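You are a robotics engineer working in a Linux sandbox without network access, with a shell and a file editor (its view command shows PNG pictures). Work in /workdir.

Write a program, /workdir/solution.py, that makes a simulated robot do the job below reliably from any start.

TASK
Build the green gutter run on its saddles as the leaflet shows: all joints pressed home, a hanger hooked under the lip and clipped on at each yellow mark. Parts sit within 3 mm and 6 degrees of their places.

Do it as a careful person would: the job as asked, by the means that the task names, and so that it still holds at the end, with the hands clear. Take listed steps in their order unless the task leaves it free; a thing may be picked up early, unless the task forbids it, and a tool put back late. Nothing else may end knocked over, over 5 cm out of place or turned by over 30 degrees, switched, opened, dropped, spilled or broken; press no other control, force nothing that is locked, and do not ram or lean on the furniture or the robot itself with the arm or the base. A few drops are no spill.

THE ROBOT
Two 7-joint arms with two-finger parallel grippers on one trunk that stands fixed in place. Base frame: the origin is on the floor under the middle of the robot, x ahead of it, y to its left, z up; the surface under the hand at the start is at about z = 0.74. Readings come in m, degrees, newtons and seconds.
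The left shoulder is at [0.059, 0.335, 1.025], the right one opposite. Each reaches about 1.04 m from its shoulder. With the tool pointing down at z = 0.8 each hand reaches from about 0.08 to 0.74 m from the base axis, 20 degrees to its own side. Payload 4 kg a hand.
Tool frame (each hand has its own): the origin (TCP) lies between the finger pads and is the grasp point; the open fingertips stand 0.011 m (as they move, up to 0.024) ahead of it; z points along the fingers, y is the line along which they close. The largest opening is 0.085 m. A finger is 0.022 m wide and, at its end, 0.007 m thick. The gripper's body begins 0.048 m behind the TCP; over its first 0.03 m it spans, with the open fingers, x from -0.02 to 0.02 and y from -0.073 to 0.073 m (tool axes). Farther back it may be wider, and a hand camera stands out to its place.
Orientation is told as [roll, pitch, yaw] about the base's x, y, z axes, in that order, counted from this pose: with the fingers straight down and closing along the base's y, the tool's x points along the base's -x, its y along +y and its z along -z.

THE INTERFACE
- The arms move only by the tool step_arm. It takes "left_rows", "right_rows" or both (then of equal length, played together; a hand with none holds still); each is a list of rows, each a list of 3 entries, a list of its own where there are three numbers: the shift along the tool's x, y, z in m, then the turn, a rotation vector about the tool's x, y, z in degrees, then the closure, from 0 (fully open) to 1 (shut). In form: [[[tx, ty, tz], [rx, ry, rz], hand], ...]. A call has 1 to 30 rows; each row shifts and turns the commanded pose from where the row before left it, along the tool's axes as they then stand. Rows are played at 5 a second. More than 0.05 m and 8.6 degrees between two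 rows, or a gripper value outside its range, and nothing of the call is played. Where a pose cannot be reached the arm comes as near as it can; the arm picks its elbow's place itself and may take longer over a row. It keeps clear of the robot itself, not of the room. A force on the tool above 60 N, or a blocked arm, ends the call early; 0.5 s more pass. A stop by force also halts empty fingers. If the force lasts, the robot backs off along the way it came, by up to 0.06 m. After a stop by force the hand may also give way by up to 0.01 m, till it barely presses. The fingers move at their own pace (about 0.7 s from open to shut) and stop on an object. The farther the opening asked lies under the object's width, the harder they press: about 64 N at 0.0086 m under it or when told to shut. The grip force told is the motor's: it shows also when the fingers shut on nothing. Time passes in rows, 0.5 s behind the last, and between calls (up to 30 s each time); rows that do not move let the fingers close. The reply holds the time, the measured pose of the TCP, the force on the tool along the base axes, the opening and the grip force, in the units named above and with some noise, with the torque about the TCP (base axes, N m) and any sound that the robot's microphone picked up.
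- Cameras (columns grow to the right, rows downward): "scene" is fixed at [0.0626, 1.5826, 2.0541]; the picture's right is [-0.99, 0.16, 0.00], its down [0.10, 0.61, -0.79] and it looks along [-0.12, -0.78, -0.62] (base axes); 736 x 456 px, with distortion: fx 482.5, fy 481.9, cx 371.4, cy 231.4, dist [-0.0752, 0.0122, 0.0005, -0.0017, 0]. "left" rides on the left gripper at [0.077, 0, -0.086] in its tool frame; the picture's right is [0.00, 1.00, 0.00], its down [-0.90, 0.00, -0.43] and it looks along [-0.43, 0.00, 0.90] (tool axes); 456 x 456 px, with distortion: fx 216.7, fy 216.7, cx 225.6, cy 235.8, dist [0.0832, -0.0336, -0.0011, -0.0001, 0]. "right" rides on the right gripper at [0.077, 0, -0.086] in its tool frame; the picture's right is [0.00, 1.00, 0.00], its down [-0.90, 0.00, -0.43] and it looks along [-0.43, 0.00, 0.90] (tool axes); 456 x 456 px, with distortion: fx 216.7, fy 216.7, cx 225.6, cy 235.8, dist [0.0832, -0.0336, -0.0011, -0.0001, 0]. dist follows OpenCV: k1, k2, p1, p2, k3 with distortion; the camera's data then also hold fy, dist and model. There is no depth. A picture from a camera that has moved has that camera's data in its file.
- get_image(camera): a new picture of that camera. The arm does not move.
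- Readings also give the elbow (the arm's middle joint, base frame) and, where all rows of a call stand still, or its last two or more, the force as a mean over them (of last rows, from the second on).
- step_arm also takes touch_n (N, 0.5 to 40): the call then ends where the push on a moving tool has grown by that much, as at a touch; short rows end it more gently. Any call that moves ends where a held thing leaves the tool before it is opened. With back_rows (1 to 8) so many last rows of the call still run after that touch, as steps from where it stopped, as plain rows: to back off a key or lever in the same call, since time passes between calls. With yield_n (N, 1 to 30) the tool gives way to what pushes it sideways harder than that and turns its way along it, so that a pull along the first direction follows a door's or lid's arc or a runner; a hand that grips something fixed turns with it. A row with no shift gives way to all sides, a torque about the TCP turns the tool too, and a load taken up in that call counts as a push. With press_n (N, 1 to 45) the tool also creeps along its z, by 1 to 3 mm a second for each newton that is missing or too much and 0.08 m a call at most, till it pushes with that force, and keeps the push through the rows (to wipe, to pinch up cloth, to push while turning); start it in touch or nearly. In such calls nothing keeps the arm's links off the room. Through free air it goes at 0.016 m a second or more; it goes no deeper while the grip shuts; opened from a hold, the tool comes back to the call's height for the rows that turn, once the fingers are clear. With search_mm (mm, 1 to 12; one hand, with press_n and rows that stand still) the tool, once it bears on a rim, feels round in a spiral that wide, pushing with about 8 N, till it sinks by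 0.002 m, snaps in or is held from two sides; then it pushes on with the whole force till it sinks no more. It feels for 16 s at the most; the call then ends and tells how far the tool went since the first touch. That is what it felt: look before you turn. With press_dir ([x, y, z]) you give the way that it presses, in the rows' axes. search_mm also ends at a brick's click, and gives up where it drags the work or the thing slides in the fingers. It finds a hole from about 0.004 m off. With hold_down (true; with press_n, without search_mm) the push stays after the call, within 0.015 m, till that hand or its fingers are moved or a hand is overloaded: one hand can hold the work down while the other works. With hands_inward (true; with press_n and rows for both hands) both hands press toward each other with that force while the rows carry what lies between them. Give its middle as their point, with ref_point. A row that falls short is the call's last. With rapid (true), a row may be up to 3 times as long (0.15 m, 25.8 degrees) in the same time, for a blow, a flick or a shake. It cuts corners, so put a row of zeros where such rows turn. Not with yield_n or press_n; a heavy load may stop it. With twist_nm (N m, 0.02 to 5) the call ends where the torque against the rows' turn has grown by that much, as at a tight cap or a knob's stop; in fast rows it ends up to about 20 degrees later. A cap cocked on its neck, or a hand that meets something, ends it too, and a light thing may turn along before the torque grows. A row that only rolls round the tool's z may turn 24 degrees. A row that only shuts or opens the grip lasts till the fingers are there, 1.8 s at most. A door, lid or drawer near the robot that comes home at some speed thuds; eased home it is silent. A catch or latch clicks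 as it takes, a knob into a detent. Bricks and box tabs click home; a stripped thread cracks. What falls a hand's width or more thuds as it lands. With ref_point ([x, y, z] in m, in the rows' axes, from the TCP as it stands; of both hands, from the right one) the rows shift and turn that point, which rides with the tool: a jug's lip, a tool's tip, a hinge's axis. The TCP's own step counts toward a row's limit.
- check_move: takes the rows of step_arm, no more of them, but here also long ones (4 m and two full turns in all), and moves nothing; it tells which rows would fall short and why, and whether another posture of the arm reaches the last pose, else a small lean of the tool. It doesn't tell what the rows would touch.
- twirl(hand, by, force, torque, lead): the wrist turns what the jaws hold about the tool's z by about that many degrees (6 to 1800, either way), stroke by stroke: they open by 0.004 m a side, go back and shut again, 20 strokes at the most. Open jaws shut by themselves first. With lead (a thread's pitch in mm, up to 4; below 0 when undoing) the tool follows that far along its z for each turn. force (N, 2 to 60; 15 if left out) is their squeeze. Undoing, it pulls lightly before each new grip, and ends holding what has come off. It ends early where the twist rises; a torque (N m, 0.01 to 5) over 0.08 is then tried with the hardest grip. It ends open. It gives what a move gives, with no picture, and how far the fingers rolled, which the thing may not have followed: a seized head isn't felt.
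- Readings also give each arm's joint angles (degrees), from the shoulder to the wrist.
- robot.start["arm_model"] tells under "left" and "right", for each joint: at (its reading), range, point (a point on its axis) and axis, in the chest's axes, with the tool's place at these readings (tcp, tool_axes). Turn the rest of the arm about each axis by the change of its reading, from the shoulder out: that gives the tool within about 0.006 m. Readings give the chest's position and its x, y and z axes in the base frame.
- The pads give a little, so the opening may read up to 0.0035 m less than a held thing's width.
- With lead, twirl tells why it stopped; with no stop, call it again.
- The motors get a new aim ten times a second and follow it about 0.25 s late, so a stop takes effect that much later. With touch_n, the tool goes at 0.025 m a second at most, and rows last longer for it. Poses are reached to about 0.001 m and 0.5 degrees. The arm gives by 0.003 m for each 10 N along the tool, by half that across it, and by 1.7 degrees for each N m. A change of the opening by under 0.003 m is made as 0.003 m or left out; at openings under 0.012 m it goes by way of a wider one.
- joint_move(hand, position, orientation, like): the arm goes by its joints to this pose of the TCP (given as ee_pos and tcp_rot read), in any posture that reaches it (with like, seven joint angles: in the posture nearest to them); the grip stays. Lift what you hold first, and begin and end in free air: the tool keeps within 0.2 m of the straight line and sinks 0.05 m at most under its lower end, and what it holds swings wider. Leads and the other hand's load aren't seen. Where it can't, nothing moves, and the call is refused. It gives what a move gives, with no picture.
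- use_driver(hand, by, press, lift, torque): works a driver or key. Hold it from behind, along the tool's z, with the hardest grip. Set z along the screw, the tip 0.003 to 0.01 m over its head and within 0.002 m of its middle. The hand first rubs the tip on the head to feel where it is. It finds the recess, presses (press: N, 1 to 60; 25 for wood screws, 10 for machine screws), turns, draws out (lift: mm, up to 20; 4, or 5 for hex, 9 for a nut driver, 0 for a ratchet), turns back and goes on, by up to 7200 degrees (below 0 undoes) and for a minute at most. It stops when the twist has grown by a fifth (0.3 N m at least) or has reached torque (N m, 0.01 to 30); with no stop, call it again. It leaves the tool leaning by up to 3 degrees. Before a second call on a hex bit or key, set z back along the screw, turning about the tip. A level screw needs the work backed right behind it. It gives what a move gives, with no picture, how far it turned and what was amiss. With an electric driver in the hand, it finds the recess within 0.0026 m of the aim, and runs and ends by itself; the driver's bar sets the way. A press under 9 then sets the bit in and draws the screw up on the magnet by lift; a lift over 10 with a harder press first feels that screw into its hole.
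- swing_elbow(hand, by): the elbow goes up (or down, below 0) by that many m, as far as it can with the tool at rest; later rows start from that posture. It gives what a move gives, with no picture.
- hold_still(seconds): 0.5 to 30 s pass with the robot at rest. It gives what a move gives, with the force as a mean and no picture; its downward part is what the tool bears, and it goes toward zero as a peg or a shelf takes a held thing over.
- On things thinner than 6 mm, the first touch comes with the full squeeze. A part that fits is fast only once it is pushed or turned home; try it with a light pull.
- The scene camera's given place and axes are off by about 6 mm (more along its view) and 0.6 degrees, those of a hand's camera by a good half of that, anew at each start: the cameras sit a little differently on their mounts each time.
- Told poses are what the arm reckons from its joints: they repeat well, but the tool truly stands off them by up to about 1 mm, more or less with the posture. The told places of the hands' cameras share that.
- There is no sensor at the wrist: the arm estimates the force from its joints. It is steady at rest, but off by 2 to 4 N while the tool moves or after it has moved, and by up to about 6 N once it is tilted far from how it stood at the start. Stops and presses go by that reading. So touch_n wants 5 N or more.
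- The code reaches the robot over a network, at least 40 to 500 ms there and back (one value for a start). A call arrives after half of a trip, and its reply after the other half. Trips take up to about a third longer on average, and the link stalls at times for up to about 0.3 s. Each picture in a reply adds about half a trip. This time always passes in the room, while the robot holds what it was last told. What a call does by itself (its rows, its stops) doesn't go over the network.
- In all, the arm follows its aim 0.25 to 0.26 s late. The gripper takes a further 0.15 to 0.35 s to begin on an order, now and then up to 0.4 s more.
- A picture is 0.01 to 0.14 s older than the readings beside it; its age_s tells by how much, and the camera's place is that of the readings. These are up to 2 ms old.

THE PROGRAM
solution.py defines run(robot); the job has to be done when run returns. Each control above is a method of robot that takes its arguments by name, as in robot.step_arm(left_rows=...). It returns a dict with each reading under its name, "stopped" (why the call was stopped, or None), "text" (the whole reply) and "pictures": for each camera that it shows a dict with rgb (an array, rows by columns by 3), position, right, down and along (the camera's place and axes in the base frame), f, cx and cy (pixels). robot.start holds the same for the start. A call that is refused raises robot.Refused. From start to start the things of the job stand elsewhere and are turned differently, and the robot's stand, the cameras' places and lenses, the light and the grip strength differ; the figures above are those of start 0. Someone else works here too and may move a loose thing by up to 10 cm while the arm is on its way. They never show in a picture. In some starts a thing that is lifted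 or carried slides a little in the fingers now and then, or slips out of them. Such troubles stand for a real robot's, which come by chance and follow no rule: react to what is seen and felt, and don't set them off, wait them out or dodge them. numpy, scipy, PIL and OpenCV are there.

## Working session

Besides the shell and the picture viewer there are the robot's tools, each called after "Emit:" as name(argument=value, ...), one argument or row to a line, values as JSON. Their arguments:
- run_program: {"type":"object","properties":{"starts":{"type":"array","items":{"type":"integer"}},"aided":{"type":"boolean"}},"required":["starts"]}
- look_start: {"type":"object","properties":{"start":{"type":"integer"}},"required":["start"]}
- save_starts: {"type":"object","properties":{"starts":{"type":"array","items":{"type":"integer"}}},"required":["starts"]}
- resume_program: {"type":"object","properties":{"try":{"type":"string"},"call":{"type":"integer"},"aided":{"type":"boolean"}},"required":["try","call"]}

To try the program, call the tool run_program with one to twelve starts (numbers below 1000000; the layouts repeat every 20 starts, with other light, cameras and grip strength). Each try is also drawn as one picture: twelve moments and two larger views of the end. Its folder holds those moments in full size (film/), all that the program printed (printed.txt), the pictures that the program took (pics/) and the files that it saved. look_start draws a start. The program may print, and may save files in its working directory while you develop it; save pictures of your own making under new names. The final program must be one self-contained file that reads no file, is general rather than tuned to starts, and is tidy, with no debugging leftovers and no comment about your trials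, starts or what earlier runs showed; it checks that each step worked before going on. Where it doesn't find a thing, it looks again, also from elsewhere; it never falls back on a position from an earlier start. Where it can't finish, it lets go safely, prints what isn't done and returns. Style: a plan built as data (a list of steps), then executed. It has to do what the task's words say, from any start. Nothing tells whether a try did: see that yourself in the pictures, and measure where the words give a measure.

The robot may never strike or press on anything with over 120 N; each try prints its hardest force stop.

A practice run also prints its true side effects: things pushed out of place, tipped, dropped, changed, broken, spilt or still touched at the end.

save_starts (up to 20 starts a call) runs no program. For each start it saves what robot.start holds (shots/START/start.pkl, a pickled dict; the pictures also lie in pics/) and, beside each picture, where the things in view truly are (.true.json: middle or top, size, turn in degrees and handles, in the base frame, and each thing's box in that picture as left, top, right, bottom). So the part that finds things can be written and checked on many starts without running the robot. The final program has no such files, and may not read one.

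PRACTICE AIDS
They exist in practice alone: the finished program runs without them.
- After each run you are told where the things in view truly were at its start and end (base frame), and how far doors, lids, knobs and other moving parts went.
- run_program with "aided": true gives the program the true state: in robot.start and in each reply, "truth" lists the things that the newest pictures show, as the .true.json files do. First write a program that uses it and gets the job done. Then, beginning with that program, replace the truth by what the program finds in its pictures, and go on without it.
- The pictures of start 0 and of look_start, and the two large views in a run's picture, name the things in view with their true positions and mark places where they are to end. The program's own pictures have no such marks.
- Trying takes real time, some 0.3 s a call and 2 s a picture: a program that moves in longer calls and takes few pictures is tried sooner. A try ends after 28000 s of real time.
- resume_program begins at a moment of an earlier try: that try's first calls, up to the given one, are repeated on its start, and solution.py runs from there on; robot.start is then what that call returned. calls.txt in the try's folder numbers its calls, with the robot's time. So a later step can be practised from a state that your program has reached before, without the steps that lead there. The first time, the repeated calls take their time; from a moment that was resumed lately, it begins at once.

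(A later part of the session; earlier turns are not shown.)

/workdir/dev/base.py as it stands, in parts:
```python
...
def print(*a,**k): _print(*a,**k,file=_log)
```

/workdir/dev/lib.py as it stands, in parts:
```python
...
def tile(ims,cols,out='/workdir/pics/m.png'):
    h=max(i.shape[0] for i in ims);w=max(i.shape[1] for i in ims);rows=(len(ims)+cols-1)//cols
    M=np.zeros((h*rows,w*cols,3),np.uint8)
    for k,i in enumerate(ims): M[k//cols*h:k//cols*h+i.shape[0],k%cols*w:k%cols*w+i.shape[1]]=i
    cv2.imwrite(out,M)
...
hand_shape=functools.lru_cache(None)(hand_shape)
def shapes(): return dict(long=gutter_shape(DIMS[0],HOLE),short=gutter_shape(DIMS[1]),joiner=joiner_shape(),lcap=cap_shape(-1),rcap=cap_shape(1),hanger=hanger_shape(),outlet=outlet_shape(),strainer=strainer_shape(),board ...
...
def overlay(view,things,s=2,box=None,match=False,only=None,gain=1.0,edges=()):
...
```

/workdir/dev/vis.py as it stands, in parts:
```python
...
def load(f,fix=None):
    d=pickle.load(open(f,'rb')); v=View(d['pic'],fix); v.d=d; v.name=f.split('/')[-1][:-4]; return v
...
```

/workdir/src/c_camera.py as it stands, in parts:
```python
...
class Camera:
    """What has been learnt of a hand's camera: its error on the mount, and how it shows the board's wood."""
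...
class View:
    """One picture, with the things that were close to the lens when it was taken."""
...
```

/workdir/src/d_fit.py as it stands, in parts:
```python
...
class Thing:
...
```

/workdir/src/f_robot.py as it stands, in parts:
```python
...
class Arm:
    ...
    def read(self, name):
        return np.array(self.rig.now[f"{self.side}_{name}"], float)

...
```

```bash
cd /workdir; cut -c1-210 runs/047_start21/log.txt | head -150
```

```text
--- survey [] real 0
--- find_board [] real 0
#1 [9] L[ 549.7  219.3 1100.3][ -0.1  15.2 180. ] F[-1  2  1] w85.2 d137.3  
#2 [18] R[ 550.1 -220.1 1099.7][  0.1  15.  180. ] F[ 2  1 -1] w85.2 d144.1  
#3 [20] L[ 500.   220.7 1120.4][ -0.2 -28.1 179.8] F[0 1 1] w85.2 d0.8 R[ 499.2 -219.6 1120.6][ -0.2 -28.1 180.3] F[ 3  0 -3] w85.2 d1.1  
#4 look left
#5 look right
     best 0.48 n2789 [0.48, 0.05, 0.48, 0.06, 0.48, 0.06, 0.48, 0.05] long gutter [574.6 197.7 830.5] [ 0.4 -0.3 -0.5]  err[ 3.6 -2.3 -2.5] y-90.0 t0
#6 [30] L[-83.3 255.2 154. ][-0.1 -0.3 90. ] F[0 0 2] w85.2 d1.3 R[ -87.1 -166.   150.8][-0.1  0.1 89.9] F[ 0 -1  0] w85.2 d0.5  
#7 look left
#8 look right
#9 [35] L[-176.3  220.1  141.8][  0.  -12.2 180.1] F[1 1 1] w85.2 d1.8 R[ -92.3 -201.1  153.3][ -0.   14.9 180. ] F[2 1 0] w85.2 d0.7  
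#10 look left
#11 look right
#12 [39] L[-61.5 264.9 154.4][  0.1  -0.1 269.8] F[-3  2  1] w85.2 d1.9 R[ -87.2 -313.5  118.1][ 24.8   0.1 270.2] F[2 0 0] w85.2 d0.4  
#13 look left
#14 look right
#15 [42] L[-104.6  -58.2  128.6][ 20.2  -0.3 270.2] F[-1  1  0] w85.2 d1.3 R[ -88.8 -436.6  150.5][ -0.1  -0.  270. ] F[ 1  1 -1] w85.2 d1.0  
#16 look left
#17 look right
#18 [47] L[-98.5  40.2 155.7][ -0.   11.6 180. ] F[-1  0 -1] w85.2 d1.7 R[-183.2 -401.5  138.5][ -0.1 -11.9 180.1] F[ 1  0 -1] w85.2 d0.7  
#19 look left
#20 look right
#21 [51] L[-104.3  152.8  119.7][-24.6  -0.1  89.7] F[-1  1  2] w85.2 d1.5 R[ -89.5 -288.7  116.2][-25.2  -0.1  90. ] F[1 0 1] w85.2 d1.0  
#22 look left
#23 look right
     fit 0.77 n3396  long gutter [ 1.3  0.2 44.5] [ 0. -0.  0.] moved[-3.5  2.2 -0.1] err[ 0.3  0.2 -0.5] y-90.0 t0
     fit 0.76 n2078  board [-69.8 -99.9 -19.9] [ 0. -0.  0.] moved[ 0.1  0.2 -0.1] 
     fit 0.81 n1320  long gutter [ 1.2  0.1 44.5] [0.  0.2 0.1] moved[-0.2 -0.1  0.1] err[ 0.2  0.1 -0.5] y-90.0 t0
     fit 0.64 n236  left cap [  2.3 267.7  11. ] [-0.8 -0.   0.1] moved[-0.4  0.3  0.2] err[ 0.3  0.7 -1. ] y-180.0 t92
     fit 0.66 n278  right cap [   2.6 -466.7   10.3] [-3.6 -0.2  0.2] moved[-0.3 -1.  -0.5] err[ 0.6 -1.7 -1.7] y0.0 t90
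     best 0.49 n865 [0.49, 0.23, 0.23, 0.49, 0.49, 0.23, 0.24, 0.49] joiner [-161.9 -256.    10.7] [-0.2 -0.1 -0.1]  err[ 1.1 -0.  -0.3] y0.0 t90
     best 0.89 n805 [0.89] short gutter [-161.3 -430.2    8.6] [-0.   0.6  0. ]  err[ 1.7 -0.2 -0.4] y0.0 t90
     best 0.75 n1061 [0.75] hanger [-162.   -85.1  -16.8] [-0.1  0.  -0.1]  err[ 1.  -0.1 -1.8] y-90.0 t1
     best 0.71 n1038 [0.71] hanger [-180.8 -169.   -16.6] [ -0.2  -0.2 -22.1]  err[ 1.2  0.  -1.6] y-112.0 t1
     best 0.72 n913 [0.72] hanger [-195.8    3.1  -16.5] [ -0.2  -0.1 -17. ]  err[ 1.2  0.1 -1.5] y-107.0 t1
     best 0.82 n659 [0.82] outlet [-153.9  112.   -20.5] [ -0.1  -0.1 -81.1]  err[ 0.1  0.  -0.5] y71.0 t0
     best 0.72 n398 [0.72] strainer [-159.7  190.4    1.4] [  0.1   0.1 132.5]  err[0.3 0.4 0.4] y90.0 t0
marks [-75.3 115.1] level 751.7934418645224 [array([-0.9,  1.2,  0. , -0. , -0. ,  0. ]), array([ 0.6,  1.5, -2. ,  0. , -0. ,  0. ])]
--- put_joiner [] real 72
#24 [73] L[-104.3  152.8  119.8][-24.6  -0.1  89.7] F[-1  1  2] w85.2 d1.5  
#25 [76] L[  8.8 189.7 119.9][-0.1  0.  89.9] F[-2  0  1] w85.2 d1.3  
#26 look left
     fit 0.89 n137  long gutter [ 1.8  0.5 44.6] [0.  0.3 0. ] moved[0.6 0.4 0. ] err[ 0.8  0.5 -0.4] y-90.0 t0
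#27 [78] L[  8.6 189.7  24.9][ 0.4  0.1 89.9] F[0 2 0] w85.2 d0.5  
#28 [80] L[  8.4 189.6  -4.9][ 0.4  0.1 90. ] F[-2  1  3] w85.2 d0.5  
--- take [] real 90
#29 [81] R[ -89.5 -288.8  116.4][-25.2  -0.1  90.1] F[ 1  0 -1] w85.2 d0.9  
#30 [87] R[-227.6 -269.3  106.7][ -0.3  -0.4 270.1] F[1 0 0] w85.2 d0.6  
#31 look right
     fit 0.56 n157  joiner [-163.1 -257.3   10.6] [-0.1 -0.   0.3] moved[-1.2 -1.2 -0.1] err[-0.1 -1.3 -0.4] y0.0 t90
#32 [89] R[-227.7 -269.6  107. ][ -0.4  -0.1 270.1] F[ 1 -2  1] w18.7 d0.4  
#33 [90] R[-228.2 -270.9  107.1][  0.1   0.  270.1] F[ 0 -1  0] w18.7 d0.3  
#34 [93] R[-229.3 -272.    62. ][ -0.    0.1 270.6] F[ 1 -1  2] w18.7 d1.3  
#35 [94] R[-229.2 -271.9   62.2][ -0.   -0.  270.6] F[ 1 -1  2] w1.9 d1.2  
#36 [98] R[ -64.5 -212.    93.2][ -0.1   0.5 270.1] F[ 2  0 -1] w1.9 d1.5  
#37 look right
     best 0.42 n128 [0.42, 0.38, 0.33, 0.11] joiner [   0.7 -197.3   41.6] [0.1 0.2 0.3] moved[0.3 1.1 0.6] err[ 0.7 -1.3 -0.4] y0.0 t90
     fit 0.56 n69  long gutter [ 1.8 -0.6 44.6] [0.  0.3 0. ] moved[ 0.  -1.1 -0. ] err[ 0.8 -0.6 -0.4] y-90.0 t0
#38 [100] R[ -64.3 -213.6   94.5][ -0.1   0.5 270.1] F[2 0 0] w1.9 d0.4  
#39 [101] L[  8.7 179.9  -5. ][ 0.4  0.1 89.9] F[ 1  0 -3] w85.2 d0.8  
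#40 [104] R[ -63.8 -175.3   94.8][ -0.2   0.6 269.8] F[-1 -1 -1] w1.9 d0.7  
#41 [106] L[  8.7 137.5  -4.7][ 0.3  0.1 89.9] F[ 1  2 -2] w85.2 d0.6 R[ -63.8 -217.3   94.4][ -0.2   0.5 269.7] F[ 0 -2 -1] w1.9 d0.5  
--- squeeze [0.53] real 128
#42 [108] L[  9.2 135.7  -5. ][ 0.3  0.2 89.9] F[ 2  1 -2] w85.2 d0.7 R[ -63.9 -217.2   94.3][ -0.2   0.5 269.8] F[ 0 -2 -1] w1.9 d0.2  
#43 [109] L[  9.  134.5  -5. ][ 0.2  0.2 89.8] F[ 2  4 -1] w85.2 d3.3 R[ -63.8 -216.5   94.3][ -0.6   0.5 269.5] F[ 0 -6 -1] w1.9 d1.6  
#44 [110] L[  9.3 132.8  -4.9][ 0.1  0.2 89.8] F[ 1  8 -1] w85.2 d5.6 R[ -63.2 -217.6   94.6][ -0.7   0.5 269.5] F[-1 -7 -1] w1.9 d3.7  
#45 [112] L[  9.2 132.6  -5. ][ 0.   0.1 89.9] F[ 1 13 -1] w85.2 d9.4 R[ -63.  -217.5   94.4][ -0.7   0.4 269.4] F[-2 -9  0] w1.9 d5.0  
#46 [113] L[  9.4 131.8  -5.1][-0.1  0.1 89.8] F[ 1 18 -1] w85.2 d12.6 R[ -62.7 -217.9   94.6][ -0.7   0.5 269.5] F[ -2 -13   0] w1.9 d6.9  
#47 [115] L[  9.7 131.1  -5.3][-0.3  0.1 89.8] F[ 0 23 -1] w85.2 d15.9 R[ -62.8 -218.6   94.7][ -0.6   0.6 269.6] F[ -2 -14   0] w1.9 d7.8  
#48 [116] L[ 10.1 129.7  -4.8][-0.4  0.  89.7] F[ 2 26 -2] w85.2 d18.6 R[ -62.8 -219.7   94.5][ -0.9   0.6 269.6] F[ -3 -17   3] w1.9 d9.8  heard: snap
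#49 [118] L[ 10.1 130.3  -5. ][ 0.   0.2 89.7] F[ 1  0 -2] w85.2 d0.6 R[ -63.5 -219.3   95. ][ -0.9   0.6 269.5] F[-1 -1  0] w1.9 d0.9  
#50 [120] L[  8.9 188.4  -4.4][ 0.4  0.3 90.2] F[ 2  0 -1] w85.2 d0.8 R[ -64.7 -175.8   94.6][ -0.4   0.5 269.4] F[ 0 -1 -1] w1.9 d0.7  
#51 [122] R[ -64.5 -175.9   95. ][ -0.4   0.6 269.4] F[ 1 -1  0] w18.0 d0.8  
#52 [124] L[  9.  187.6 139. ][ 0.5  0.2 90.1] F[ 1 -1 -4] w85.2 d1.2 R[ -64.1 -175.7  138.8][ -0.4   0.6 269.4] F[-1  0 -1] w18.0 d0.7  
--- put_short [] real 165
#53 [124] L[  8.9 187.7 138.2][ 0.5  0.3 90.1] F[ 1 -1 -4] w85.2 d0.5  
#54 [125] L[  8.8 188.3 120.2][ 0.5  0.3 90.2] F[ 2  0 -2] w85.2 d0.4  
#55 look left
     fit 0.89 n138  long gutter [ 3.1  0.7 44.6] [ 0.   0.4 -0.3] moved[1.3 1.3 0.1] err[ 1.1  0.7 -0.4] y-90.0 t0
#56 [128] L[ 10.7 188.9  25.2][-0.1  0.6 89.6] F[ 1  1 -1] w85.2 d0.6  
#57 [130] L[ 10.3 188.7  -5. ][-0.1  0.6 89.6] F[ 0  2 -2] w85.2 d0.9  
--- take [] real 171
#58 [131] R[ -64.1 -175.7  138.8][ -0.4   0.6 269.4] F[-2  0 -1] w85.2 d0.7  
#59 [134] R[-100.9 -429.6   78.9][ -0.1   0.5 269.8] F[0 0 1] w85.2 d1.8  
#60 look right
     fit 0.93 n151  short gutter [-160.7 -430.4    8.4] [-0.1  0.5  0.1] moved[ 0.6 -0.2 -0.1] err[ 2.3 -0.4 -0.6] y0.0 t90
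#61 [136] R[-100.8 -429.8   79.2][ -0.1   0.5 269.8] F[0 0 1] w17.5 d0.4  
#62 [137] R[ -98.8 -429.9   78.1][ -0.1   0.5 269.8] F[0 0 0] w17.5 d0.4  
#63 [140] R[ -98.9 -430.7   33.5][ -0.1   0.5 270.3] F[-1  0 -1] w17.5 d0.6  
#64 [141] R[ -98.8 -430.7   33.6][ -0.1   0.3 270.2] F[-1  0 -2] w2.4 d0.7  
#65 [145] R[  63.6 -294.1   70. ][ -0.1   0.3 269.9] F[-2 -1 -1] w2.4 d0.9  
#66 look right
     best 0.42 n109 [0.39, 0.42, 0.12, 0.11] short gutter [   1.7 -293.6   44. ] [ 0.2  0.8 -0.5] moved[-0.1  0.4 -1.1] err[ 0.7 -0.6 -2. ] y0.0 t90
     fit 0.55 n44  long gutter [ 3.3  0.2 44.6] [ 0.   0.5 -0.3] moved[ 0.2 -0.5  0. ] err[ 1.3  0.2 -0.4] y-90.0 t0
#67 [146] R[  63.7 -295.3   72.6][  0.    0.3 269.9] F[-1  0 -2] w2.4 d0.5  
#68 [148] L[ 10.9 179.1  -5. ][-0.1  0.5 89.6] F[ 1 -1  0] w85.2 d0.8  
#69 [151] R[  63.3 -259.1   70.8][ -0.6   0.1 270.4] F[ 1 -1  1] w2.4 d0.6  
#70 [152] R[  63.5 -259.2   71.6][ -0.6   0.1 270.4] F[ 0 -1  2] w18.0 d0.3  
#71 [154] R[  62.6 -258.1  141.6][ -0.6   0.1 270.4] F[ 0 -1  1] w18.0 d1.1  
#72 [155] R[  62.7 -258.2  141.6][ -0.6   0.1 270.4] F[ 0 -1  1] w85.2 d1.0  
#73 [157] R[   7.  -382.4  119. ][  0.    0.5 269.9] F[ 0 -2  2] w85.2 d1.1  
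#74 look right
     fit 0.00 n44  long gutter [ 3.3  0.2 44.6] [ 0.   0.5 -0.3] moved[0. 0. 0.] err[ 1.3 -0.8 -0.4] y-91.0 t0
#75 [160] R[   9.1 -382.2   25.1][  0.    0.5 269.4] F[ 0 -2  2] w85.2 d1.3  
#76 [162] R[   9.2 -381.8   -5.8][  0.    0.5 269.4] F[ 0 -2  3] w85.2 d1.4  
#77 [163] R[   9.4 -373.1   -5.3][  0.    0.5 269.4] F[ 0  1 -1] w85.2 d1.4  
--- squeeze [] real 204
#78 [165] L[ 11.3 175.   -5.4][-0.1  0.6 89.6] F[ 0 -4  0] w85.2 d0.9 R[   9.4 -369.1   -5. ][  0.    0.5 269.4] F[-1  1  0] w85.2 d1.5  
#79 [166] L[ 11.  173.6  -5.4][-0.2  0.6 89.5] F[-1  0  0] w85.2 d1.8 R[   9.7 -367.    -4.9][  0.1   0.5 269.6] F[-1 -3 -1] w85.2 d2.4  
#80 [167] L[ 11.2 173.2  -5.4][-0.3  0.5 89.4] F[-1  6  0] w85.2 d5.4 R[  10.  -367.    -5.1][  0.2   0.5 269.6] F[-2 -8  0] w85.2 d6.0  
#81 [169] L[ 11.3 173.3  -5.4][-0.5  0.5 89.5] F[-1 12 -1] w85.2 d9.5 R[  10.4 -366.9   -5.2][  0.4   0.5 269.7] F[ -2 -14   1] w85.2 d9.8  
#82 [170] L[ 10.5 172.9  -5.5][-0.6  0.5 89.7] F[-1 16 -1] w85.2 d13.1 R[  10.5 -366.8   -5.3][  0.5   0.5 269.6] F[ -2 -19   2] w85.2 d13.7  
#83 [172] L[  9.9 173.1  -5.3][-0.7  0.6 89.9] F[-1 21 -2] w85.2 d17.3 R[  11.3 -366.    -5.7][  0.6   0.5 269.6] F[ -3 -24   3] w85.2 d17.0  
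#84 [173] L[ 11.1 172.9  -5.4][-0.9  0.5 89.6] F[ 0 26  0] w85.2 d21.1 R[  11.7 -365.5   -5.6][  0.6   0.5 269.8] F[ -2 -28   4] w85.2 d20.5  heard: snap
#85 [175] L[ 11.1 173.   -5.4][-1.1  0.7 89.7] F[-1  1  0] w85.2 d0.1 R[  12.9 -365.6   -5.3][  0.8   0.5 269.9] F[-1  0 -2] w85.2 d1.2  
#86 [176] L[ 11.2 182.1  -5.3][-1.   0.8 89.6] F[ 1 -4  0] w85.2 d0.8 R[  13.  -374.6   -5.1][  0.7   0.5 269.7] F[ 1  2 -1] w85.2 d1.7  
#87 [178] L[ 10.6 182.  139.5][-0.9  0.5 89.5] F[ 1 -2 -1] w85.2 d1.3 R[  11.7 -375.2  139.3][  0.7   0.5 269.7] F[ 0  2 -3] w85.2 d1.1  
--- read_marks [] real 228
#88 [182] R[ -90.2 -256.4  122.9][  0.1 -35.3 179.8] F[2 0 1] w85.2 d1.1  
#89 look right
     fit 0.53 n187  long gutter [ 3.6 -0.5 44.6] [ 0.   0.5 -0. ] moved[ 0.3 -0.7  0. ] err[ 0.6 -0.5 -0.4] y-90.0 t0
marks [-264.6  -75.3  115.1] level 751.7934418645224 [array([-0.9,  1.2,  0. , -0. , -0. ,  0. ]), array([ 0.6,  1.5, -2. ,  0. , -0. ,  0. ])]
--- put_hanger [0] real 232
--- take [] real 232
#90 [184] R[ -90.1 -256.5  123. ][  0.1 -35.3 179.8] F[2 0 1] w85.2 d0.2  
#91 [188] L[-140.1  350.4  249.8][ -0.2  -0.3 180.1] F[ 0 -3  1] w85.2 d0.2  
#92 [190] R[-157.5  -85.6   37.2][ -0.4 -14.9 179.9] F[ 2  1 -2] w85.2 d0.7  
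#93 look right
     fit 0.63 n168  hanger [-162.   -85.3  -16.8] [-0.1  0.  -0.1] moved[-0.1 -0.2  0. ] err[ 1.  -0.3 -1.8] y-90.0 t1
#94 [192] R[-157.5  -85.6   37.2][ -0.3 -14.9 180. ] F[ 2  1 -2] w40.3 d0.0  
#95 [193] R[-157.6  -85.2   38. ][  0.2 -14.7 179.9] F[ 0  1 -1] w40.3 d0.4  
#96 [196] R[-157.7  -85.3   -7.7][ -0.2 -15.3 180. ] F[1 2 0] w40.3 d0.3  
#97 [197] R[-157.7  -85.4   -7.7][ -0.2 -15.3 180. ] F[1 2 0] w22.1 d0.4  
#98 [201] R[  16.6 -266.1  162.5][ -0.2 -44.7 179.9] F[ 1  1 -2] w22.1 d1.7  
#99 look right
     best 0.35 n97 [0.2, 0.21, 0.25, 0.35] hanger [  17.6 -266.2  139.5] [ -0.1 -29.7  -0.1] moved[  0.   -0.  -12.7] err[  1.6  -0.2 -13.5] y-90.0 t30
     fit 0.67 n45  long gutter [ 4.2 -0.8 44.6] [0.  0.5 0.1] moved[ 0.6 -0.3 -0. ] err[ 1.2 -0.8 -0.4] y-90.0 t0
#100 [203] R[  18.4 -264.2  173.8][ -0.1 -44.7 179.9] F[ 2  1 -4] w22.1 d1.1  
#101 [204] R[  18.5 -265.3  174.6][  0.3 -44.7 180.5] F[ 3  2 -4] w22.1 d0.6  
#102 look right
     best 0.36 n98 [0.36, 0.24, 0.23, 0.22] hanger [  19.3 -265.4  151.8] [ -0.  -29.5   0.5] moved[-0.2 -0.   0.3] err[  1.3  -0.4 -13.2] y-89.0 t30
     fit 0.85 n106  long gutter [ 3.2 -0.5 44.3] [ 0.  -0.3  0.1] moved[-0.9  0.3 -0.3] err[ 0.2 -0.5 -0.7] y-90.0 t0
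#103 [205] R[  15.8 -265.2  173.9][ -0.  -45.2 179.8] F[ 3  2 -4] w22.1 d0.3  
#104 look right
     best 0.35 n100 [0.35, 0.24, 0.2, 0.22] hanger [  16.8 -265.2  151.4] [  0.2 -29.9  -0.3] moved[-0.1  0.1  0.2] err[  1.8  -0.2 -13.6] y-90.0 t30
     fit 0.86 n104  long gutter [ 3.3 -0.5 44.1] [ 0.  -0.7  0.1] moved[ 0.  -0.1 -0.2] err[ 0.3 -0.5 -0.9] y-90.0 t0
#105 [207] R[  14.1 -265.4  172.1][  0.3 -46.2 180.5] F[ 4  0 -4] w22.1 d1.5  
#106 [208] R[  14.6 -265.1  174.1][ -0.1 -46.2 180. ] F[ 2  1 -3] w22.1 d0.8  
#107 [209] R[   9.6 -264.9  127.7][ -0.3 -46.2 180. ] F[ 0 -1  1] w22.1 d0.5  
```

```bash
cd /workdir; cut -c1-190 runs/047_start21/log.txt | sed -n '151,330p' | grep -v "look " | head -130; cat dev/lib.py
```

```text
     best 0.33 n116 [0.33, 0.25, 0.25, 0.2] hanger [  11.  -265.   105.6] [ -0.  -30.8  -0.1] moved[ 0.1 -0.1  0.4] err[  2.   -0.  -12.4] y-90.0 t31
     fit 0.40 n37  long gutter [ 3.5 -0.7 44.2] [ 0.  -0.6  0.2] moved[ 0.3 -0.2  0. ] err[ 0.5 -0.7 -0.8] y-90.0 t0
#109 [211] R[  10.7 -265.7  127.4][  0.1 -45.7 180.5] F[0 0 2] w22.1 d1.0  
#110 [212] R[   9.6 -265.   126.3][  0.1 -46.  180. ] F[0 1 0] w22.1 d0.8  
#111 [213] R[  -6.3 -264.4  128.1][  0.1 -46.1 180. ] F[ 2 -1  0] w22.1 d0.9  
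     best 0.30 n121 [0.3, 0.22, 0.19, 0.17] hanger [  -4.5 -264.4  106.4] [  0.4 -30.9  -0.2] moved[0.4 0.  0.4] err[  1.5  -0.4 -12.6] y-90.0 t31
     fit 0.22 n42  long gutter [ 2.8 -2.2 44.1] [ 0.  -0.7 -0. ] moved[-0.7 -1.5 -0. ] err[ 4.8 -2.2 -1.9] y-90.0 t5
#113 [218] R[  18.4 -263.6  110.3][  0.5 -17.1 180.4] F[-5 -2 15] w22.1 d10.8  
--- press_down ['right', 28, 5] real 283
#114 [219] R[  18.  -263.2  103.4][  0.5 -16.9 180.3] F[-5 -2 13] w22.1 d9.0  
#115 [220] R[  17.3 -263.    99.5][  0.5 -16.8 180.3] F[-5 -3 16] w22.1 d10.1  
#116 [221] R[  17.8 -263.    96.8][  0.5 -17.  180.3] F[-6 -2 18] w22.1 d12.4  
#117 [222] R[  19.1 -263.4   89.3][  0.4 -17.  180.2] F[-3 -2 15] w22.1 d9.9  
#118 [223] R[  19.6 -263.2   87.2][  0.3 -17.3 180.3] F[-2 -2 19] w22.1 d12.9  
#119 [224] R[  20.5 -262.8   82. ][  0.4 -17.3 180.3] F[-1  0 18] w22.1 d12.9  
#120 [225] R[  20.6 -262.8   81.9][  0.4 -17.3 180.3] F[-3 -1 26] w22.1 d17.7  
#121 [226] R[  20.6 -262.7   81.9][  0.4 -17.3 180.3] F[-6 -3 33] w22.1 d22.6  
#122 [228] R[  20.  -262.4   82. ][  0.6 -17.4 180.6] F[ 1 -1  3] w22.1 d0.7  
#123 [229] R[  19.9 -262.7   82.3][  0.6 -17.4 180.2] F[-1 -1  2] w39.6 d0.8  
#124 [231] R[  -1.1 -263.3  148.9][  0.7 -17.5 180.2] F[-1 -1 -1] w39.6 d0.3  
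#125 [232] R[  -1.  -263.3  149. ][  0.7 -17.4 180.2] F[-1 -1 -1] w85.2 d0.2  
     fit 0.44 n375  long gutter [ 2.7 -0.1 44.5] [-0.   0.1 -0.1] moved[-0.8  0.7  0.3] err[ 2.7 -1.1 -0.5] y-90.0 t0
     fit 0.12 n183  hanger [   4.1 -263.7   80.1] [-0.  -0.1 -0.2] moved[-2.3  1.  -0.2] err[-6.9 -1.7 11.1] y-91.0 t44
--- put_hanger [1] real 308
--- take [] real 308
#127 [233] L[-139.9  350.4  249.5][ -0.2  -0.2 179.9] F[ 2 -3  0] w85.2 d0.4  
#128 [237] R[-140.2 -549.7  249. ][  0.2   0.  180. ] F[-2 -1  3] w85.2 d0.7  
#129 [241] L[-180.9 -170.9   37.5][ -6.  -13.4 157.8] F[ 0 -3  0] w85.2 d4.1  
     fit 0.01 n174  hanger [-180.8 -169.   -16.6] [ -0.2  -0.2 -22.1] moved[0. 0. 0.] err[-77.8 -42.   -1.6] y-120.0 t1
--- seek ['hanger'] real 316
#131 [242] L[-180.6 -170.8   37.8][ -6.  -13.4 157.8] F[ 0 -3  0] w85.2 d0.4  
#132 [244] R[-140.2 -549.5  249.9][  0.2   0.  180.1] F[-2 -1  1] w85.2 d0.3  
#133 [249] L[-180.6 -250.4  124.6][ 15.3  -0.1 269.8] F[ 0 -2  0] w85.2 d0.3  
#135 [253] L[-248.5 -168.7  130.2][ -0.1 -10.2 180. ] F[ 2 -3  1] w85.2 d0.9  
#137 [257] L[-181.1  -87.2  124.4][-15.   -0.1  90.1] F[ 2 -2  2] w85.2 d0.3  
     fit 0.28 n267  long gutter [ 1.3  0.6 44.3] [-0.  -0.3 -0.1] moved[-1.4  0.6 -0.2] err[ 1.3 -0.4 -0.7] y-90.0 t0
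     best 0.56 n185 [0.56, 0.2, 0.03, 0.11, 0.09, 0.09, 0.1, 0.08] hanger [-101.9 -127.8  -16.4] [ -0.1   0.1 -29.6]  err[ 1.1 -0.8 -1.4] y-120.0 t1
#139 [261] L[-180.9  -87.2  124.6][-15.   -0.1  90.1] F[ 2 -2  2] w85.2 d0.3  
#140 [264] L[ -98.2 -130.6  109.5][ -7.6 -12.7 150.1] F[ 0 -2  2] w85.2 d0.7  
     fit 0.42 n133  hanger [-101.3 -127.8  -16.5] [ -0.1   0.1 -29.8] moved[ 0.6  0.  -0. ] err[ 1.7 -0.8 -1.5] y-120.0 t1
#142 [266] L[ -98.1 -130.6  109.8][ -7.7 -12.8 150.1] F[ 0 -2  2] w40.1 d0.3  
#143 [267] L[ -97.  -130.   109.9][ -7.6 -12.8 150.6] F[ 0 -4  1] w40.1 d0.7  
#144 [268] L[ -98.1 -129.6  109.6][ -7.1 -13.1 150. ] F[ 1 -2  0] w40.1 d0.7  
#145 [274] L[ -97.6 -129.5   -7.4][ -7.1 -13.1 150. ] F[ 0 -2  1] w40.1 d0.6  
#146 [275] L[ -97.5 -129.5   -7.2][ -7.1 -13.1 150. ] F[ 0 -3  1] w22.1 d0.5  
#147 [279] L[ 15.4 -75.8 161. ][  0.1 -44.9 179.8] F[-3 -3  0] w22.1 d0.6  
     best 0.26 n101 [0.21, 0.26, 0.22, 0.21] hanger [ 15.6 -75.5 147.2] [  0.5 -29.4  -0.5] moved[-0.8  0.3 -3.5] err[ 0.6  0.5 -3.8] y-91.0 t30
     fit 0.29 n163  long gutter [ 3.9  0.1 44.5] [-0.   0.3 -0.1] moved[1.2 0.1 0. ] err[ 0.9 -0.9 -0.5] y-90.0 t0
#149 [281] L[ 16.4 -75.7 165.4][ -0.1 -45.4 180. ] F[-1 -3  0] w22.1 d0.5  
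     best 0.30 n100 [0.25, 0.3, 0.21, 0.21] hanger [ 16.2 -75.2 147.9] [  0.3 -29.5  -0.6] moved[-0.5  0.2 -3.7] err[ 0.2 -0.2 -8.1] y-91.0 t30
     fit 0.31 n188  long gutter [ 3.8  0.2 44.5] [-0.   0.  -0.3] moved[ 1.1  0.2 -0. ] err[ 0.8 -0.8 -0.5] y-90.0 t0
#151 [282] L[ 17.2 -75.5 168.5][ -0.5 -46.  180.1] F[ 0 -3  0] w22.1 d0.3  
     best 0.26 n100 [0.24, 0.24, 0.24, 0.26] hanger [ 16.8 -75.2 138.2] [ -0.1 -29.8  -0.4] moved[ -0.4  -0.1 -12.8] err[ -0.2  -0.2 -20.8] y-91.0 t31
     fit 0.25 n181  long gutter [ 4.1 -0.1 44.5] [-0.   0.1 -0.2] moved[ 0.3 -0.3  0. ] err[ 1.1 -1.1 -0.5] y-90.0 t0
#153 [284] L[ 17.4 -75.7 181.4][ -0.1 -46.  180.6] F[ 1 -2  0] w22.1 d0.3  
#154 [286] L[ 11.6 -75.6 134.9][ -0.2 -46.5 180.1] F[-2 -1  0] w22.1 d0.5  
     best 0.24 n113 [0.24, 0.24, 0.2, 0.19] hanger [ 11.4 -75.3 104.8] [  0.2 -30.2  -0.6] moved[-0.  -0.1  0.2] err[ -0.6   0.7 -20.2] y-91.0 t31
     fit 0.40 n76  long gutter [ 3.9  0.1 44.5] [-0.   0.1 -0.3] moved[ 0.1 -0.1 -0. ] err[ 0.9 -0.9 -0.5] y-90.0 t0
#156 [287] L[ 11.5 -75.8 136.2][  0.1 -46.  180.6] F[-2 -1  0] w22.1 d1.1  
#157 [288] L[ 11.7 -74.8 135.1][ -0.3 -46.  180.1] F[-2 -2 -1] w22.1 d0.7  
#158 [290] L[ -4.  -74.9 135.8][ -0.3 -46.  180.1] F[2 2 1] w22.1 d1.1  
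     best 0.22 n122 [0.22, 0.17, 0.17, 0.17] hanger [ -4.1 -74.5 105.8] [  0.2 -29.9  -0.7] moved[0.3 0.2 0.1] err[ -0.1   0.5 -20.2] y-91.0 t31
     fit 0.31 n130  long gutter [ 4.1  1.1 44.5] [ 0.  -0.1 -0.3] moved[0.2 1.  0. ] err[ 3.1  0.1 -1.5] y-90.0 t2
#160 [295] L[ 25.1 -75.2 115.2][  0.  -17.4 180.4] F[-1  3 13] w22.1 d9.2  
--- press_down ['left', 28, 5] real 383
#161 [296] L[ 25.3 -75.3 110.1][ -0.2 -17.4 180.3] F[-1  2 14] w22.1 d9.1  
#162 [297] L[ 26.  -75.5 105. ][ -0.3 -17.4 180.2] F[-1  2 13] w22.1 d9.2  
#163 [298] L[ 25.3 -75.5 100.1][ -0.2 -17.4 180.3] F[ 0  3 14] w22.1 d9.1  
#164 [299] L[ 25.3 -75.5  96. ][ -0.2 -17.3 180.3] F[ 0  3 14] w22.1 d10.0  
#165 [300] L[ 25.2 -75.6  91. ][ -0.2 -17.3 180.2] F[-3  3 16] w22.1 d10.0  
#166 [301] L[ 24.9 -75.6  85.3][ -0.1 -17.3 180.2] F[-1  1 14] w22.1 d9.3  
#167 [302] L[ 23.2 -75.7  83.9][ -0.2 -17.1 180.1] F[-7  2 20] w22.1 d12.7  
#168 [303] L[ 23.7 -75.9  83.4][ -0.2 -17.  180. ] F[-8  3 29] w22.1 d17.2  
#169 [304] L[ 23.6 -76.   83.4][ -0.2 -17.  180. ] F[1 1 4] w22.1 d0.1  
#170 [306] L[ 23.5 -75.2  82.6][ -0.2 -17.  179.9] F[1 2 2] w39.6 d1.1  
#171 [307] L[  3.6 -75.1 150. ][ -0.2 -17.  180. ] F[0 0 0] w39.6 d0.8  
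#172 [309] L[  3.6 -75.1 149.7][ -0.2 -17.  180. ] F[0 0 0] w85.2 d0.6  
     fit 0.47 n499  long gutter [ 4.4  0.3 44.8] [ 0.   0.6 -0.1] moved[ 0.4 -0.8  0.3] err[ 1.4 -0.7 -0.2] y-90.0 t0
     fit 0.14 n188  hanger [  6.6 -75.1  80.4] [0.1 0.3 0.7] moved[-2.1 -0.1 -0.2] err[-6.4  0.9 11.4] y-90.0 t44
--- put_hanger [2] real 411
--- take [] real 411
#174 [310] L[  3.7 -75.1 149.7][ -0.2 -17.  180. ] F[0 0 0] w85.2 d0.7  
#175 [313] L[-192.     1.4   38.4][ -4.6 -14.2 163.3] F[2 2 3] w85.2 d0.8  
     fit 0.61 n156  hanger [-196.2    3.3  -16.5] [ -0.2  -0.1 -17. ] moved[-0.4  0.2  0. ] err[ 0.8  0.3 -1.5] y-107.0 t1
#177 [315] L[-191.5    1.5   38.6][ -4.8 -14.2 162.9] F[1 1 3] w40.3 d0.5  
#178 [316] L[-191.7    2.7   38.2][ -4.8 -14.2 162.9] F[0 1 1] w40.3 d0.8  
#179 [317] L[-191.7    1.5   37.3][ -4.1 -14.5 162.9] F[0 2 2] w40.3 d0.9  
#180 [319] L[-192.     2.4   -7.1][ -4.2 -14.5 162.8] F[0 3 2] w40.3 d0.3  
#181 [321] L[-192.1    2.4   -7.1][ -4.2 -14.5 162.8] F[0 4 2] w22.1 d0.3  
#182 [325] L[ 19.  113.8 163.3][  0.2 -44.8 179.7] F[0 1 2] w22.1 d2.4  
     best 0.25 n100 [0.2, 0.25, 0.19, 0.21] hanger [ 19.3 114.1 149.4] [  0.5 -29.3  -0.5] moved[-0.6  0.2 -3.6] err[ 0.3  0.1 -3.6] y-90.0 t30
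     fit 0.26 n126  long gutter [ 4.4  0.8 44.8] [ 0.   0.6 -0.1] moved[ 0.   0.5 -0. ] err[ 1.4 -0.2 -0.2] y-90.0 t0
#184 [326] L[ 18.3 115.  164.1][ -0.3 -44.9 179.8] F[1 0 3] w22.1 d1.4  
#185 [327] L[ 19.8 115.2 165.6][  0.  -44.4 180.4] F[-1  2  0] w22.1 d0.8  
#186 [329] L[ 12.7 115.2 119.2][  0.  -44.3 180.4] F[ 1 -1  2] w22.1 d0.1  
     best 0.32 n120 [0.32, 0.22, 0.22, 0.22] hanger [ 13.1 115.4 106. ] [ -0.3 -29.1   0.4] moved[0.1 0.  0.7] err[ 0.1  0.4 -4. ] y-90.0 t30
     fit 0.83 n70  long gutter [ 4.5  0.5 44.8] [ 0.   0.5 -0.1] moved[ 0.1  0.2 -0. ] err[ 1.5 -0.5 -0.2] y-90.0 t0
#188 [330] L[ 12.8 115.7 118.7][  0.1 -44.7 179.6] F[1 0 2] w22.1 d0.5  
#189 [332] L[ -4.1 114.6 120.3][  0.  -44.9 180.2] F[ 1  0 -1] w22.1 d1.0  
     best 0.29 n126 [0.29, 0.21, 0.26, 0.2] hanger [ -3.4 115.  107.8] [ -0.2 -30.1   0.3] moved[0.2 0.2 0.7] err[ 0.6  0.  -2.2] y-90.0 t30
     fit 0.72 n101  long gutter [ 4.4  0.7 44.7] [ 0.   0.4 -0.1] moved[-0.1  0.1 -0. ] err[ 1.4 -0.3 -0.3] y-90.0 t0
#191 [337] L[ 13.5 115.4 104.5][ -0.1 -15.7 179.8] F[-10   2  21] w22.1 d12.9  
--- press_down ['left', 28, 5] real 448
#192 [338] L[ 11.2 115.4 102.8][ -0.  -15.4 179.9] F[-16   3  27] w22.1 d16.6  
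#193 [339] L[ 11.3 115.3 102.7][ -0.1 -15.4 179.8] F[-18   3  35] w22.1 d21.3  
#194 [340] L[ 11.1 114.9 102.8][ -0.1 -15.4 179.8] F[0 0 0] w22.1 d0.5  
#195 [342] L[ 10.9 115.  102.9][ -0.1 -15.3 179.8] F[0 0 0] w40.1 d0.5  
#196 [343] L[ -7.9 115.  171.1][ -0.1 -15.6 179.8] F[ 0  1 -2] w40.1 d0.8  
#197 [344] L[ -7.8 114.9 170.8][ -0.1 -15.6 179.8] F[ 0  1 -2] w85.2 d0.5  
     fit 0.48 n579  long gutter [ 3.9  0.6 44.9] [ 0.   0.6 -0.2] moved[-0.5 -0.1  0.1] err[ 1.9 -0.4 -0.1] y-90.0 t0
     fit 0.26 n187  hanger [  8.5 114.8  81. ] [-0.1  0.8 -0.9] moved[-0.2 -0.9  0.3] err[  4.5  -0.2 -12. ] y-90.0 t12
--- put_outlet [] real 459
--- take [] real 459
!!! take Trouble there is no way to take the outlet
!!! put_outlet Trouble there is no way to take the outlet
import glob,pickle,time,sys,os
os.chdir('/workdir')
for _f in sorted(glob.glob('/workdir/src/[a-y]_*.py')): exec(compile(open(_f).read(),_f,'exec'),globals())
np.set_printoptions(suppress=True,precision=2,linewidth=170)
def truth(T,name): return [t for t in T if name in t['name']]
def tile(ims,cols,out='/workdir/pics/m.png'):
    h=max(i.shape[0] for i in ims);w=max(i.shape[1] for i in ims);rows=(len(ims)+cols-1)//cols
    M=np.zeros((h*rows,w*cols,3),np.uint8)
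    for k,i in enumerate(ims): M[k//cols*h:k//cols*h+i.shape[0],k%cols*w:k%cols*w+i.shape[1]]=i
    cv2.imwrite(out,M)
import functools
hand_shape=functools.lru_cache(None)(hand_shape)
def shapes(): return dict(long=gutter_shape(DIMS[0],HOLE),short=gutter_shape(DIMS[1]),joiner=joiner_shape(),lcap=cap_shape(-1),rcap=cap_shape(1),hanger=hanger_shape(),outlet=outlet_shape(),strainer=strainer_shape(),board=board_shape())
def true_things(T,S):
    out=[]
    for t in T:
        n=t['name']; c=np.array(t['centre'])*1000; yaw=t.get('yaw',0)
        if 'long' in n: out.append(Thing('long',S['long'],pose(c)@turn('z',yaw+90)@at(0,0,-45)))
        elif 'short' in n: out.append(Thing('short',S['short'],pose(c)@turn('z',yaw)@at(0,0,-45)))
        elif 'joiner' in n: out.append(Thing('joiner',S['joiner'],pose(c)@turn('z',yaw)@at(0,0,-43)))
        elif 'left-hand' in n: out.append(Thing('lcap',S['lcap'],pose(c)@at(0,7,-43)))
        elif 'right-hand' in n: out.append(Thing('rcap',S['rcap'],pose(c)@at(0,-7,-43)))
        elif 'hanger' in n: out.append(Thing('hanger',S['hanger'],pose(c)@turn('z',yaw+90)@at(0,0,-21)))
        elif 'outlet' in n: out.append(Thing('outlet',S['outlet'],pose(c)@at(0,0,-16.5)))
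        elif 'strainer' in n: out.append(Thing('strainer',S['strainer'],pose(c)@at(0,0,-37.5)))
    return out
def handthings(hands): return [Thing('hand',hand_shape(round(w)),pose(p,R)) for p,R,w in hands]
def load_survey(f,S):
    d=pickle.load(open(f,'rb')); G=d['G']; cf=f.replace('.pkl','_cal.pkl')
    cams=pickle.load(open(cf,'rb')) if os.path.exists(cf) else {}
    views=[]; out={}
    for side in ('left','right'):
        cam=Camera(); vs=[View(v['pic'],cam,handthings(v['hands'])) for v in d['views'] if v['side']==side]
        if side in cams: cam.error,z=cams[side]
        else:
            xs,ys=np.meshgrid(np.arange(-245,105.),np.arange(-545,345.),indexing='ij'); grid=np.stack([xs+G[0],ys+G[1],0*xs],-1)
            z=calibrate(cam,vs[1:],grid,752.)
        out[side]=(cam.error,z); cam.level=z
        for i,v in enumerate(vs): v.side=side; v.tag=f'{side[0]}{i}'
        views+=vs
    pickle.dump(out,open(cf,'wb'))
    T=list(d['start'])
    for v in d['views']:
        for t in v['truth'] or []:
            if not any(t['name']==u['name'] and t['centre']==u['centre'] for u in T): T.append(t)
    th=true_things(T,S); th.append(Thing('board',S['board'],at(round(G[0]/10)*10,G[1],788)))
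    return views,th,G
PAL=np.array([(60,140,200),(0,160,0),(130,110,110),(255,200,200),(255,0,255),(255,255,255),(0,0,0),(0,255,255),(0,0,160),(70,70,70)],np.uint8)
def render(view,things,step=1):
    u,v=np.meshgrid(np.arange(0,456,step),np.arange(0,456,step)); rays=view.rays(np.stack([u,v],-1))*100
    st=np.concatenate([cast(view.T[:3,3],r,things+view.near)[0] for r in np.array_split(rays,20)])
    return st.reshape(u.shape)
def overlay(view,things,s=2,box=None,match=False,only=None,gain=1.0,edges=()):
    x0,y0,x1,y1=box or (0,0,456,456)
    im=cv2.resize((255*(view.rgb[y0:y1,x0:x1,::-1]/255)**(1/gain)).astype(np.uint8),None,fx=s,fy=s,interpolation=cv2.INTER_CUBIC)
    def dot(uv,c,r=1):
        for p in uv: cv2.circle(im,tuple(np.round(((p-(x0,y0)+0.5)*s-0.5)*8).astype(int)),int(r*8),c,-1,cv2.LINE_AA,3)
    for t in things:
        if only and t.name not in only: continue
        o=Outline(view,t,[x for x in things if x is not t])
        if not len(o.points): continue
        p=view.pixels(o.points)
        if match:
            uv,c=o.match(np.eye(4),2); ok=(c>0.4)&(np.linalg.norm(uv-p,axis=1)<1); dot(p[ok],(0,255,255),0.6); dot(p[~ok],(0,0,255),0.6)
        else: dot(p,(0,0,255),0.6)
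    for t in edges: dot(view.pixels(apply(t.T,t.shape.edge)).clip(-50,500),(255,255,0),0.5)
    cv2.putText(im,getattr(view,'tag',''),(4,16),0,0.55,(0,255,255),1)
    return im
def load_close(f,views,side=None):
    d=pickle.load(open(f,'rb')); p=np.array(d['pic']['position'])*1000
    r=d.get('read',{})
    if side is None:
        side=min(('left','right'),key=lambda s:np.linalg.norm(np.array(r[s+'_ee_pos'])*1000-p)) if 'left_ee_pos' in r else None
    v=View(d['pic'],next(v.camera for v in views if v.side==(side or 'left'))); v.side=side; v.tag=f.split('/')[-1][:-4]; v.truth=d.get('truth')
    E=np.eye(4); E[:3,:3]=np.array([[0,1,0],[-0.9026,0,-0.4305],[-0.4305,0,0.9026]]).T; E[:3,3]=(77,0,-86)
    v.tool=v.told@inv(E); v.near=[Thing('hand',hand_shape(85),v.tool)]
    return v
def around(view,t,pad=12):
    uv=view.pixels(apply(t.T,t.shape.cloud)); a=(uv.min(0)-pad).clip(0,456).astype(int); b=(uv.max(0)+pad).clip(0,456).astype(int); return (a[0],a[1],b[0],b[1])
def zoom(view,th,t,size=600,**k):
    b=around(view,t); s=size/max(b[2]-b[0],b[3]-b[1]); return overlay(view,th,s,b,**k)
SIDE4=dict(h_s0='left',h_s1='left',h_top='left',j_top='right',j_y90='right',j_y90b='right',l_end='right',l_end2='left',l_top='left',lc_top='left',o_s1='left',o_s2='left',rc_in='right',rc_in2='right',rc_out='right',rc_top='right',s_end0='right',s_end1='right',sad_top='right',w_s='left',w_top='left')
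```

```bash
cd /workdir; cat >> dev/lib.py <<'E'

# ---- v-files of runs
_SH={}
def SH():
    if not _SH:
        s=shapes(); _SH.update({'board':s['board'],'long gutter':s['long'],'short gutter':s['short'],'joiner':s['joiner'],'hanger':s['hanger'],'outlet':s['outlet'],'strainer':s['strainer'],'left cap':s['lcap'],'right cap':s['rcap']})
    return _SH
def loadv(run,n):
    f=glob.glob(f'/workdir/runs/{run}*/v{n:03d}.pkl')[0]; d=pickle.load(open(f,'rb')); pic=dict(d['pic']); pic['rgb']=cv2.imdecode(pic['rgb'],1)
    cam=Camera(); cam.error=d['error']; cam.wood=d['wood']
    v=View(pic,cam,[Thing('hand',hand_shape(round(w)),T) for T,w in d['hands']]); v.side=d['side']; v.tag=f'{run}.{n}'; v.truth=d['truth']
    k=0 if v.side=='left' else 1; v.tool=d['hands'][k][0]; v.width=d['hands'][k][1]
    th=[Thing(nm,SH()[nm],T) for nm,T in d['things']]; v.load=None if d['load'][k] is None else th[d['load'][k]]; v.run=[th[i] for i in d['run']]
    return v,th
def tr(v,t):
    N={'long gutter':'long','short gutter':'short','left cap':'left-hand','right cap':'right-hand'}
    c=[u for u in v.truth or [] if N.get(t.name,t.name) in u['name']]
    return min(c,key=lambda u:np.linalg.norm(np.array(u['centre'])*1000-t.middle)) if c else None
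E
cat > dev/t6.py <<'E'
exec(open('/workdir/dev/lib.py').read())
ims=[]
for n in (99,148,183):
    v,th=loadv('047',n); print(tr(v,v.load)); b=(150,60,310,456)
    ims+=[overlay(v,[],2,b,gain=1.2),overlay(v,th,2,b,match=True,only=['hanger'],gain=1.2)]
tile(ims,6)
E
python3 dev/t6.py
```

```text
{'name': 'hidden hanger', 'centre': [0.586, -0.066, 0.941], 'size': [0.022, 0.126, 0.042], 'yaw': -90.0, 'tilt': 30, 'foot_top_z': [0.892, 0.991]}
{'name': 'hidden hanger', 'centre': [0.585, 0.124, 0.939], 'size': [0.022, 0.126, 0.042], 'yaw': -91.0, 'tilt': 30, 'foot_top_z': [0.89, 0.989]}
{'name': 'hidden hanger', 'centre': [0.589, 0.314, 0.941], 'size': [0.022, 0.126, 0.042], 'yaw': -90.0, 'tilt': 30, 'foot_top_z': [0.891, 0.991]}
```

View /workdir/pics/m.png

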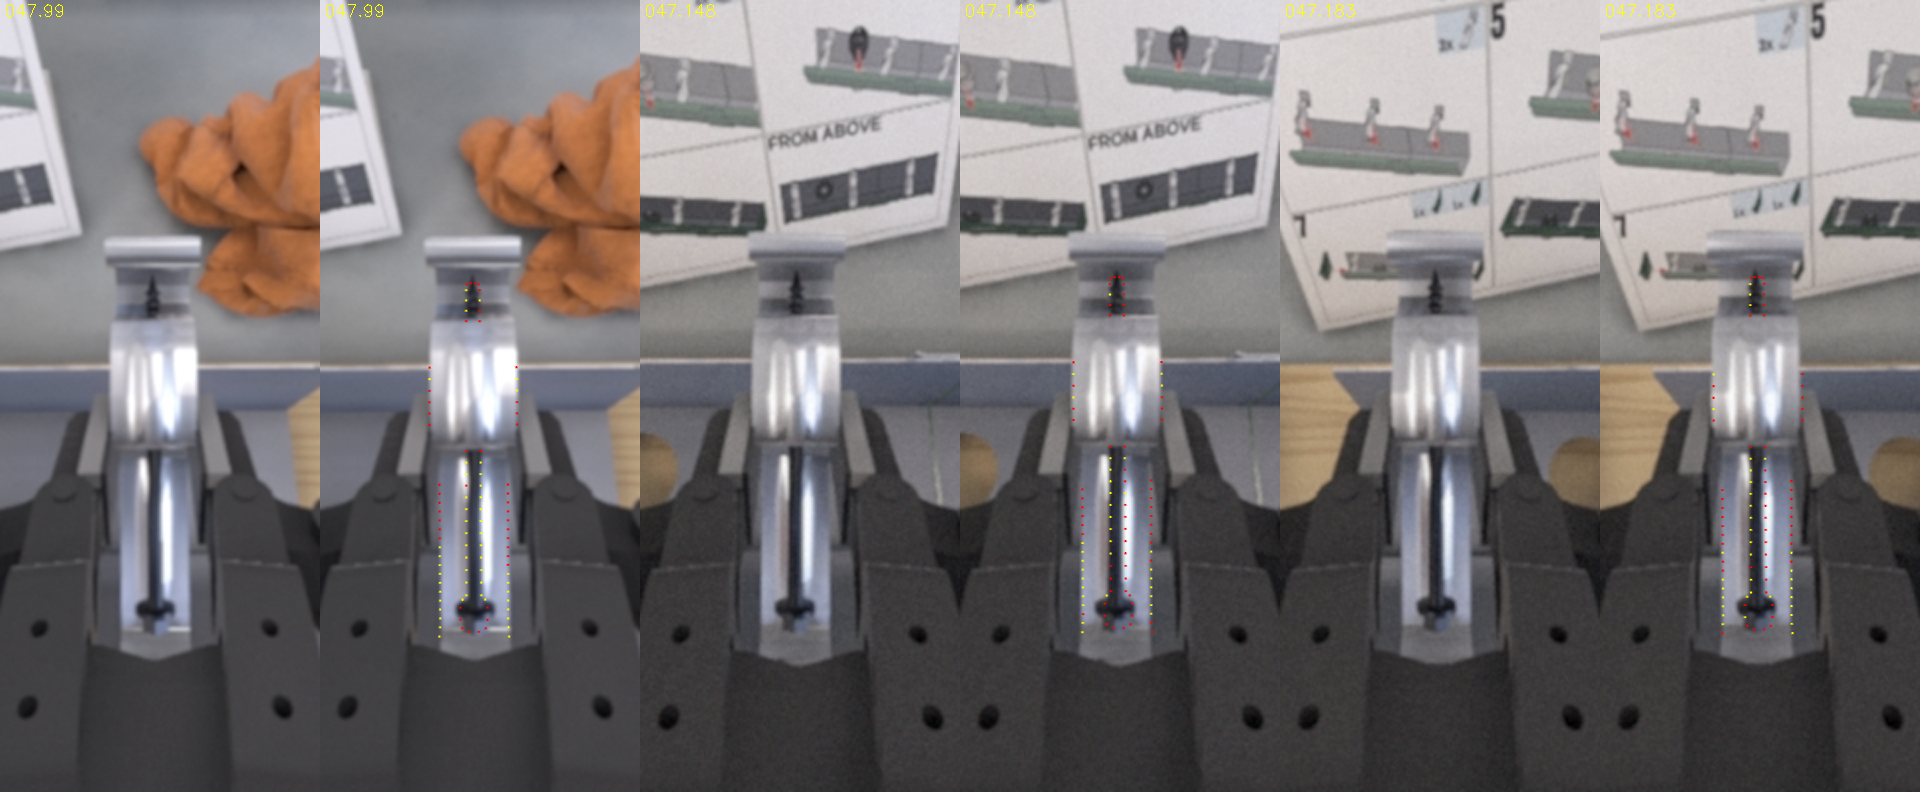

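```bash
cd /workdir; cat > dev/t6.py <<'E'
exec(open('/workdir/dev/lib.py').read())
ims=[]
for n in (37,66):
    v,th=loadv('047',n); print(tr(v,v.load)); 
    ims+=[overlay(v,th,2,None,match=True,gain=1.5)]
tile(ims,2)
E
python3 dev/t6.py
```

```text
{'name': 'green slip joiner', 'centre': [0.57, 0.004, 0.83], 'size': [0.137, 0.095, 0.06], 'yaw': 0.0, 'tilt': 90, 'foot_top_z': [0.781, 0.878]}
{'name': 'short green gutter', 'centre': [0.571, -0.093, 0.834], 'size': [0.128, 0.09, 0.19], 'yaw': 0.0, 'tilt': 90, 'foot_top_z': [0.788, 0.879]}
```

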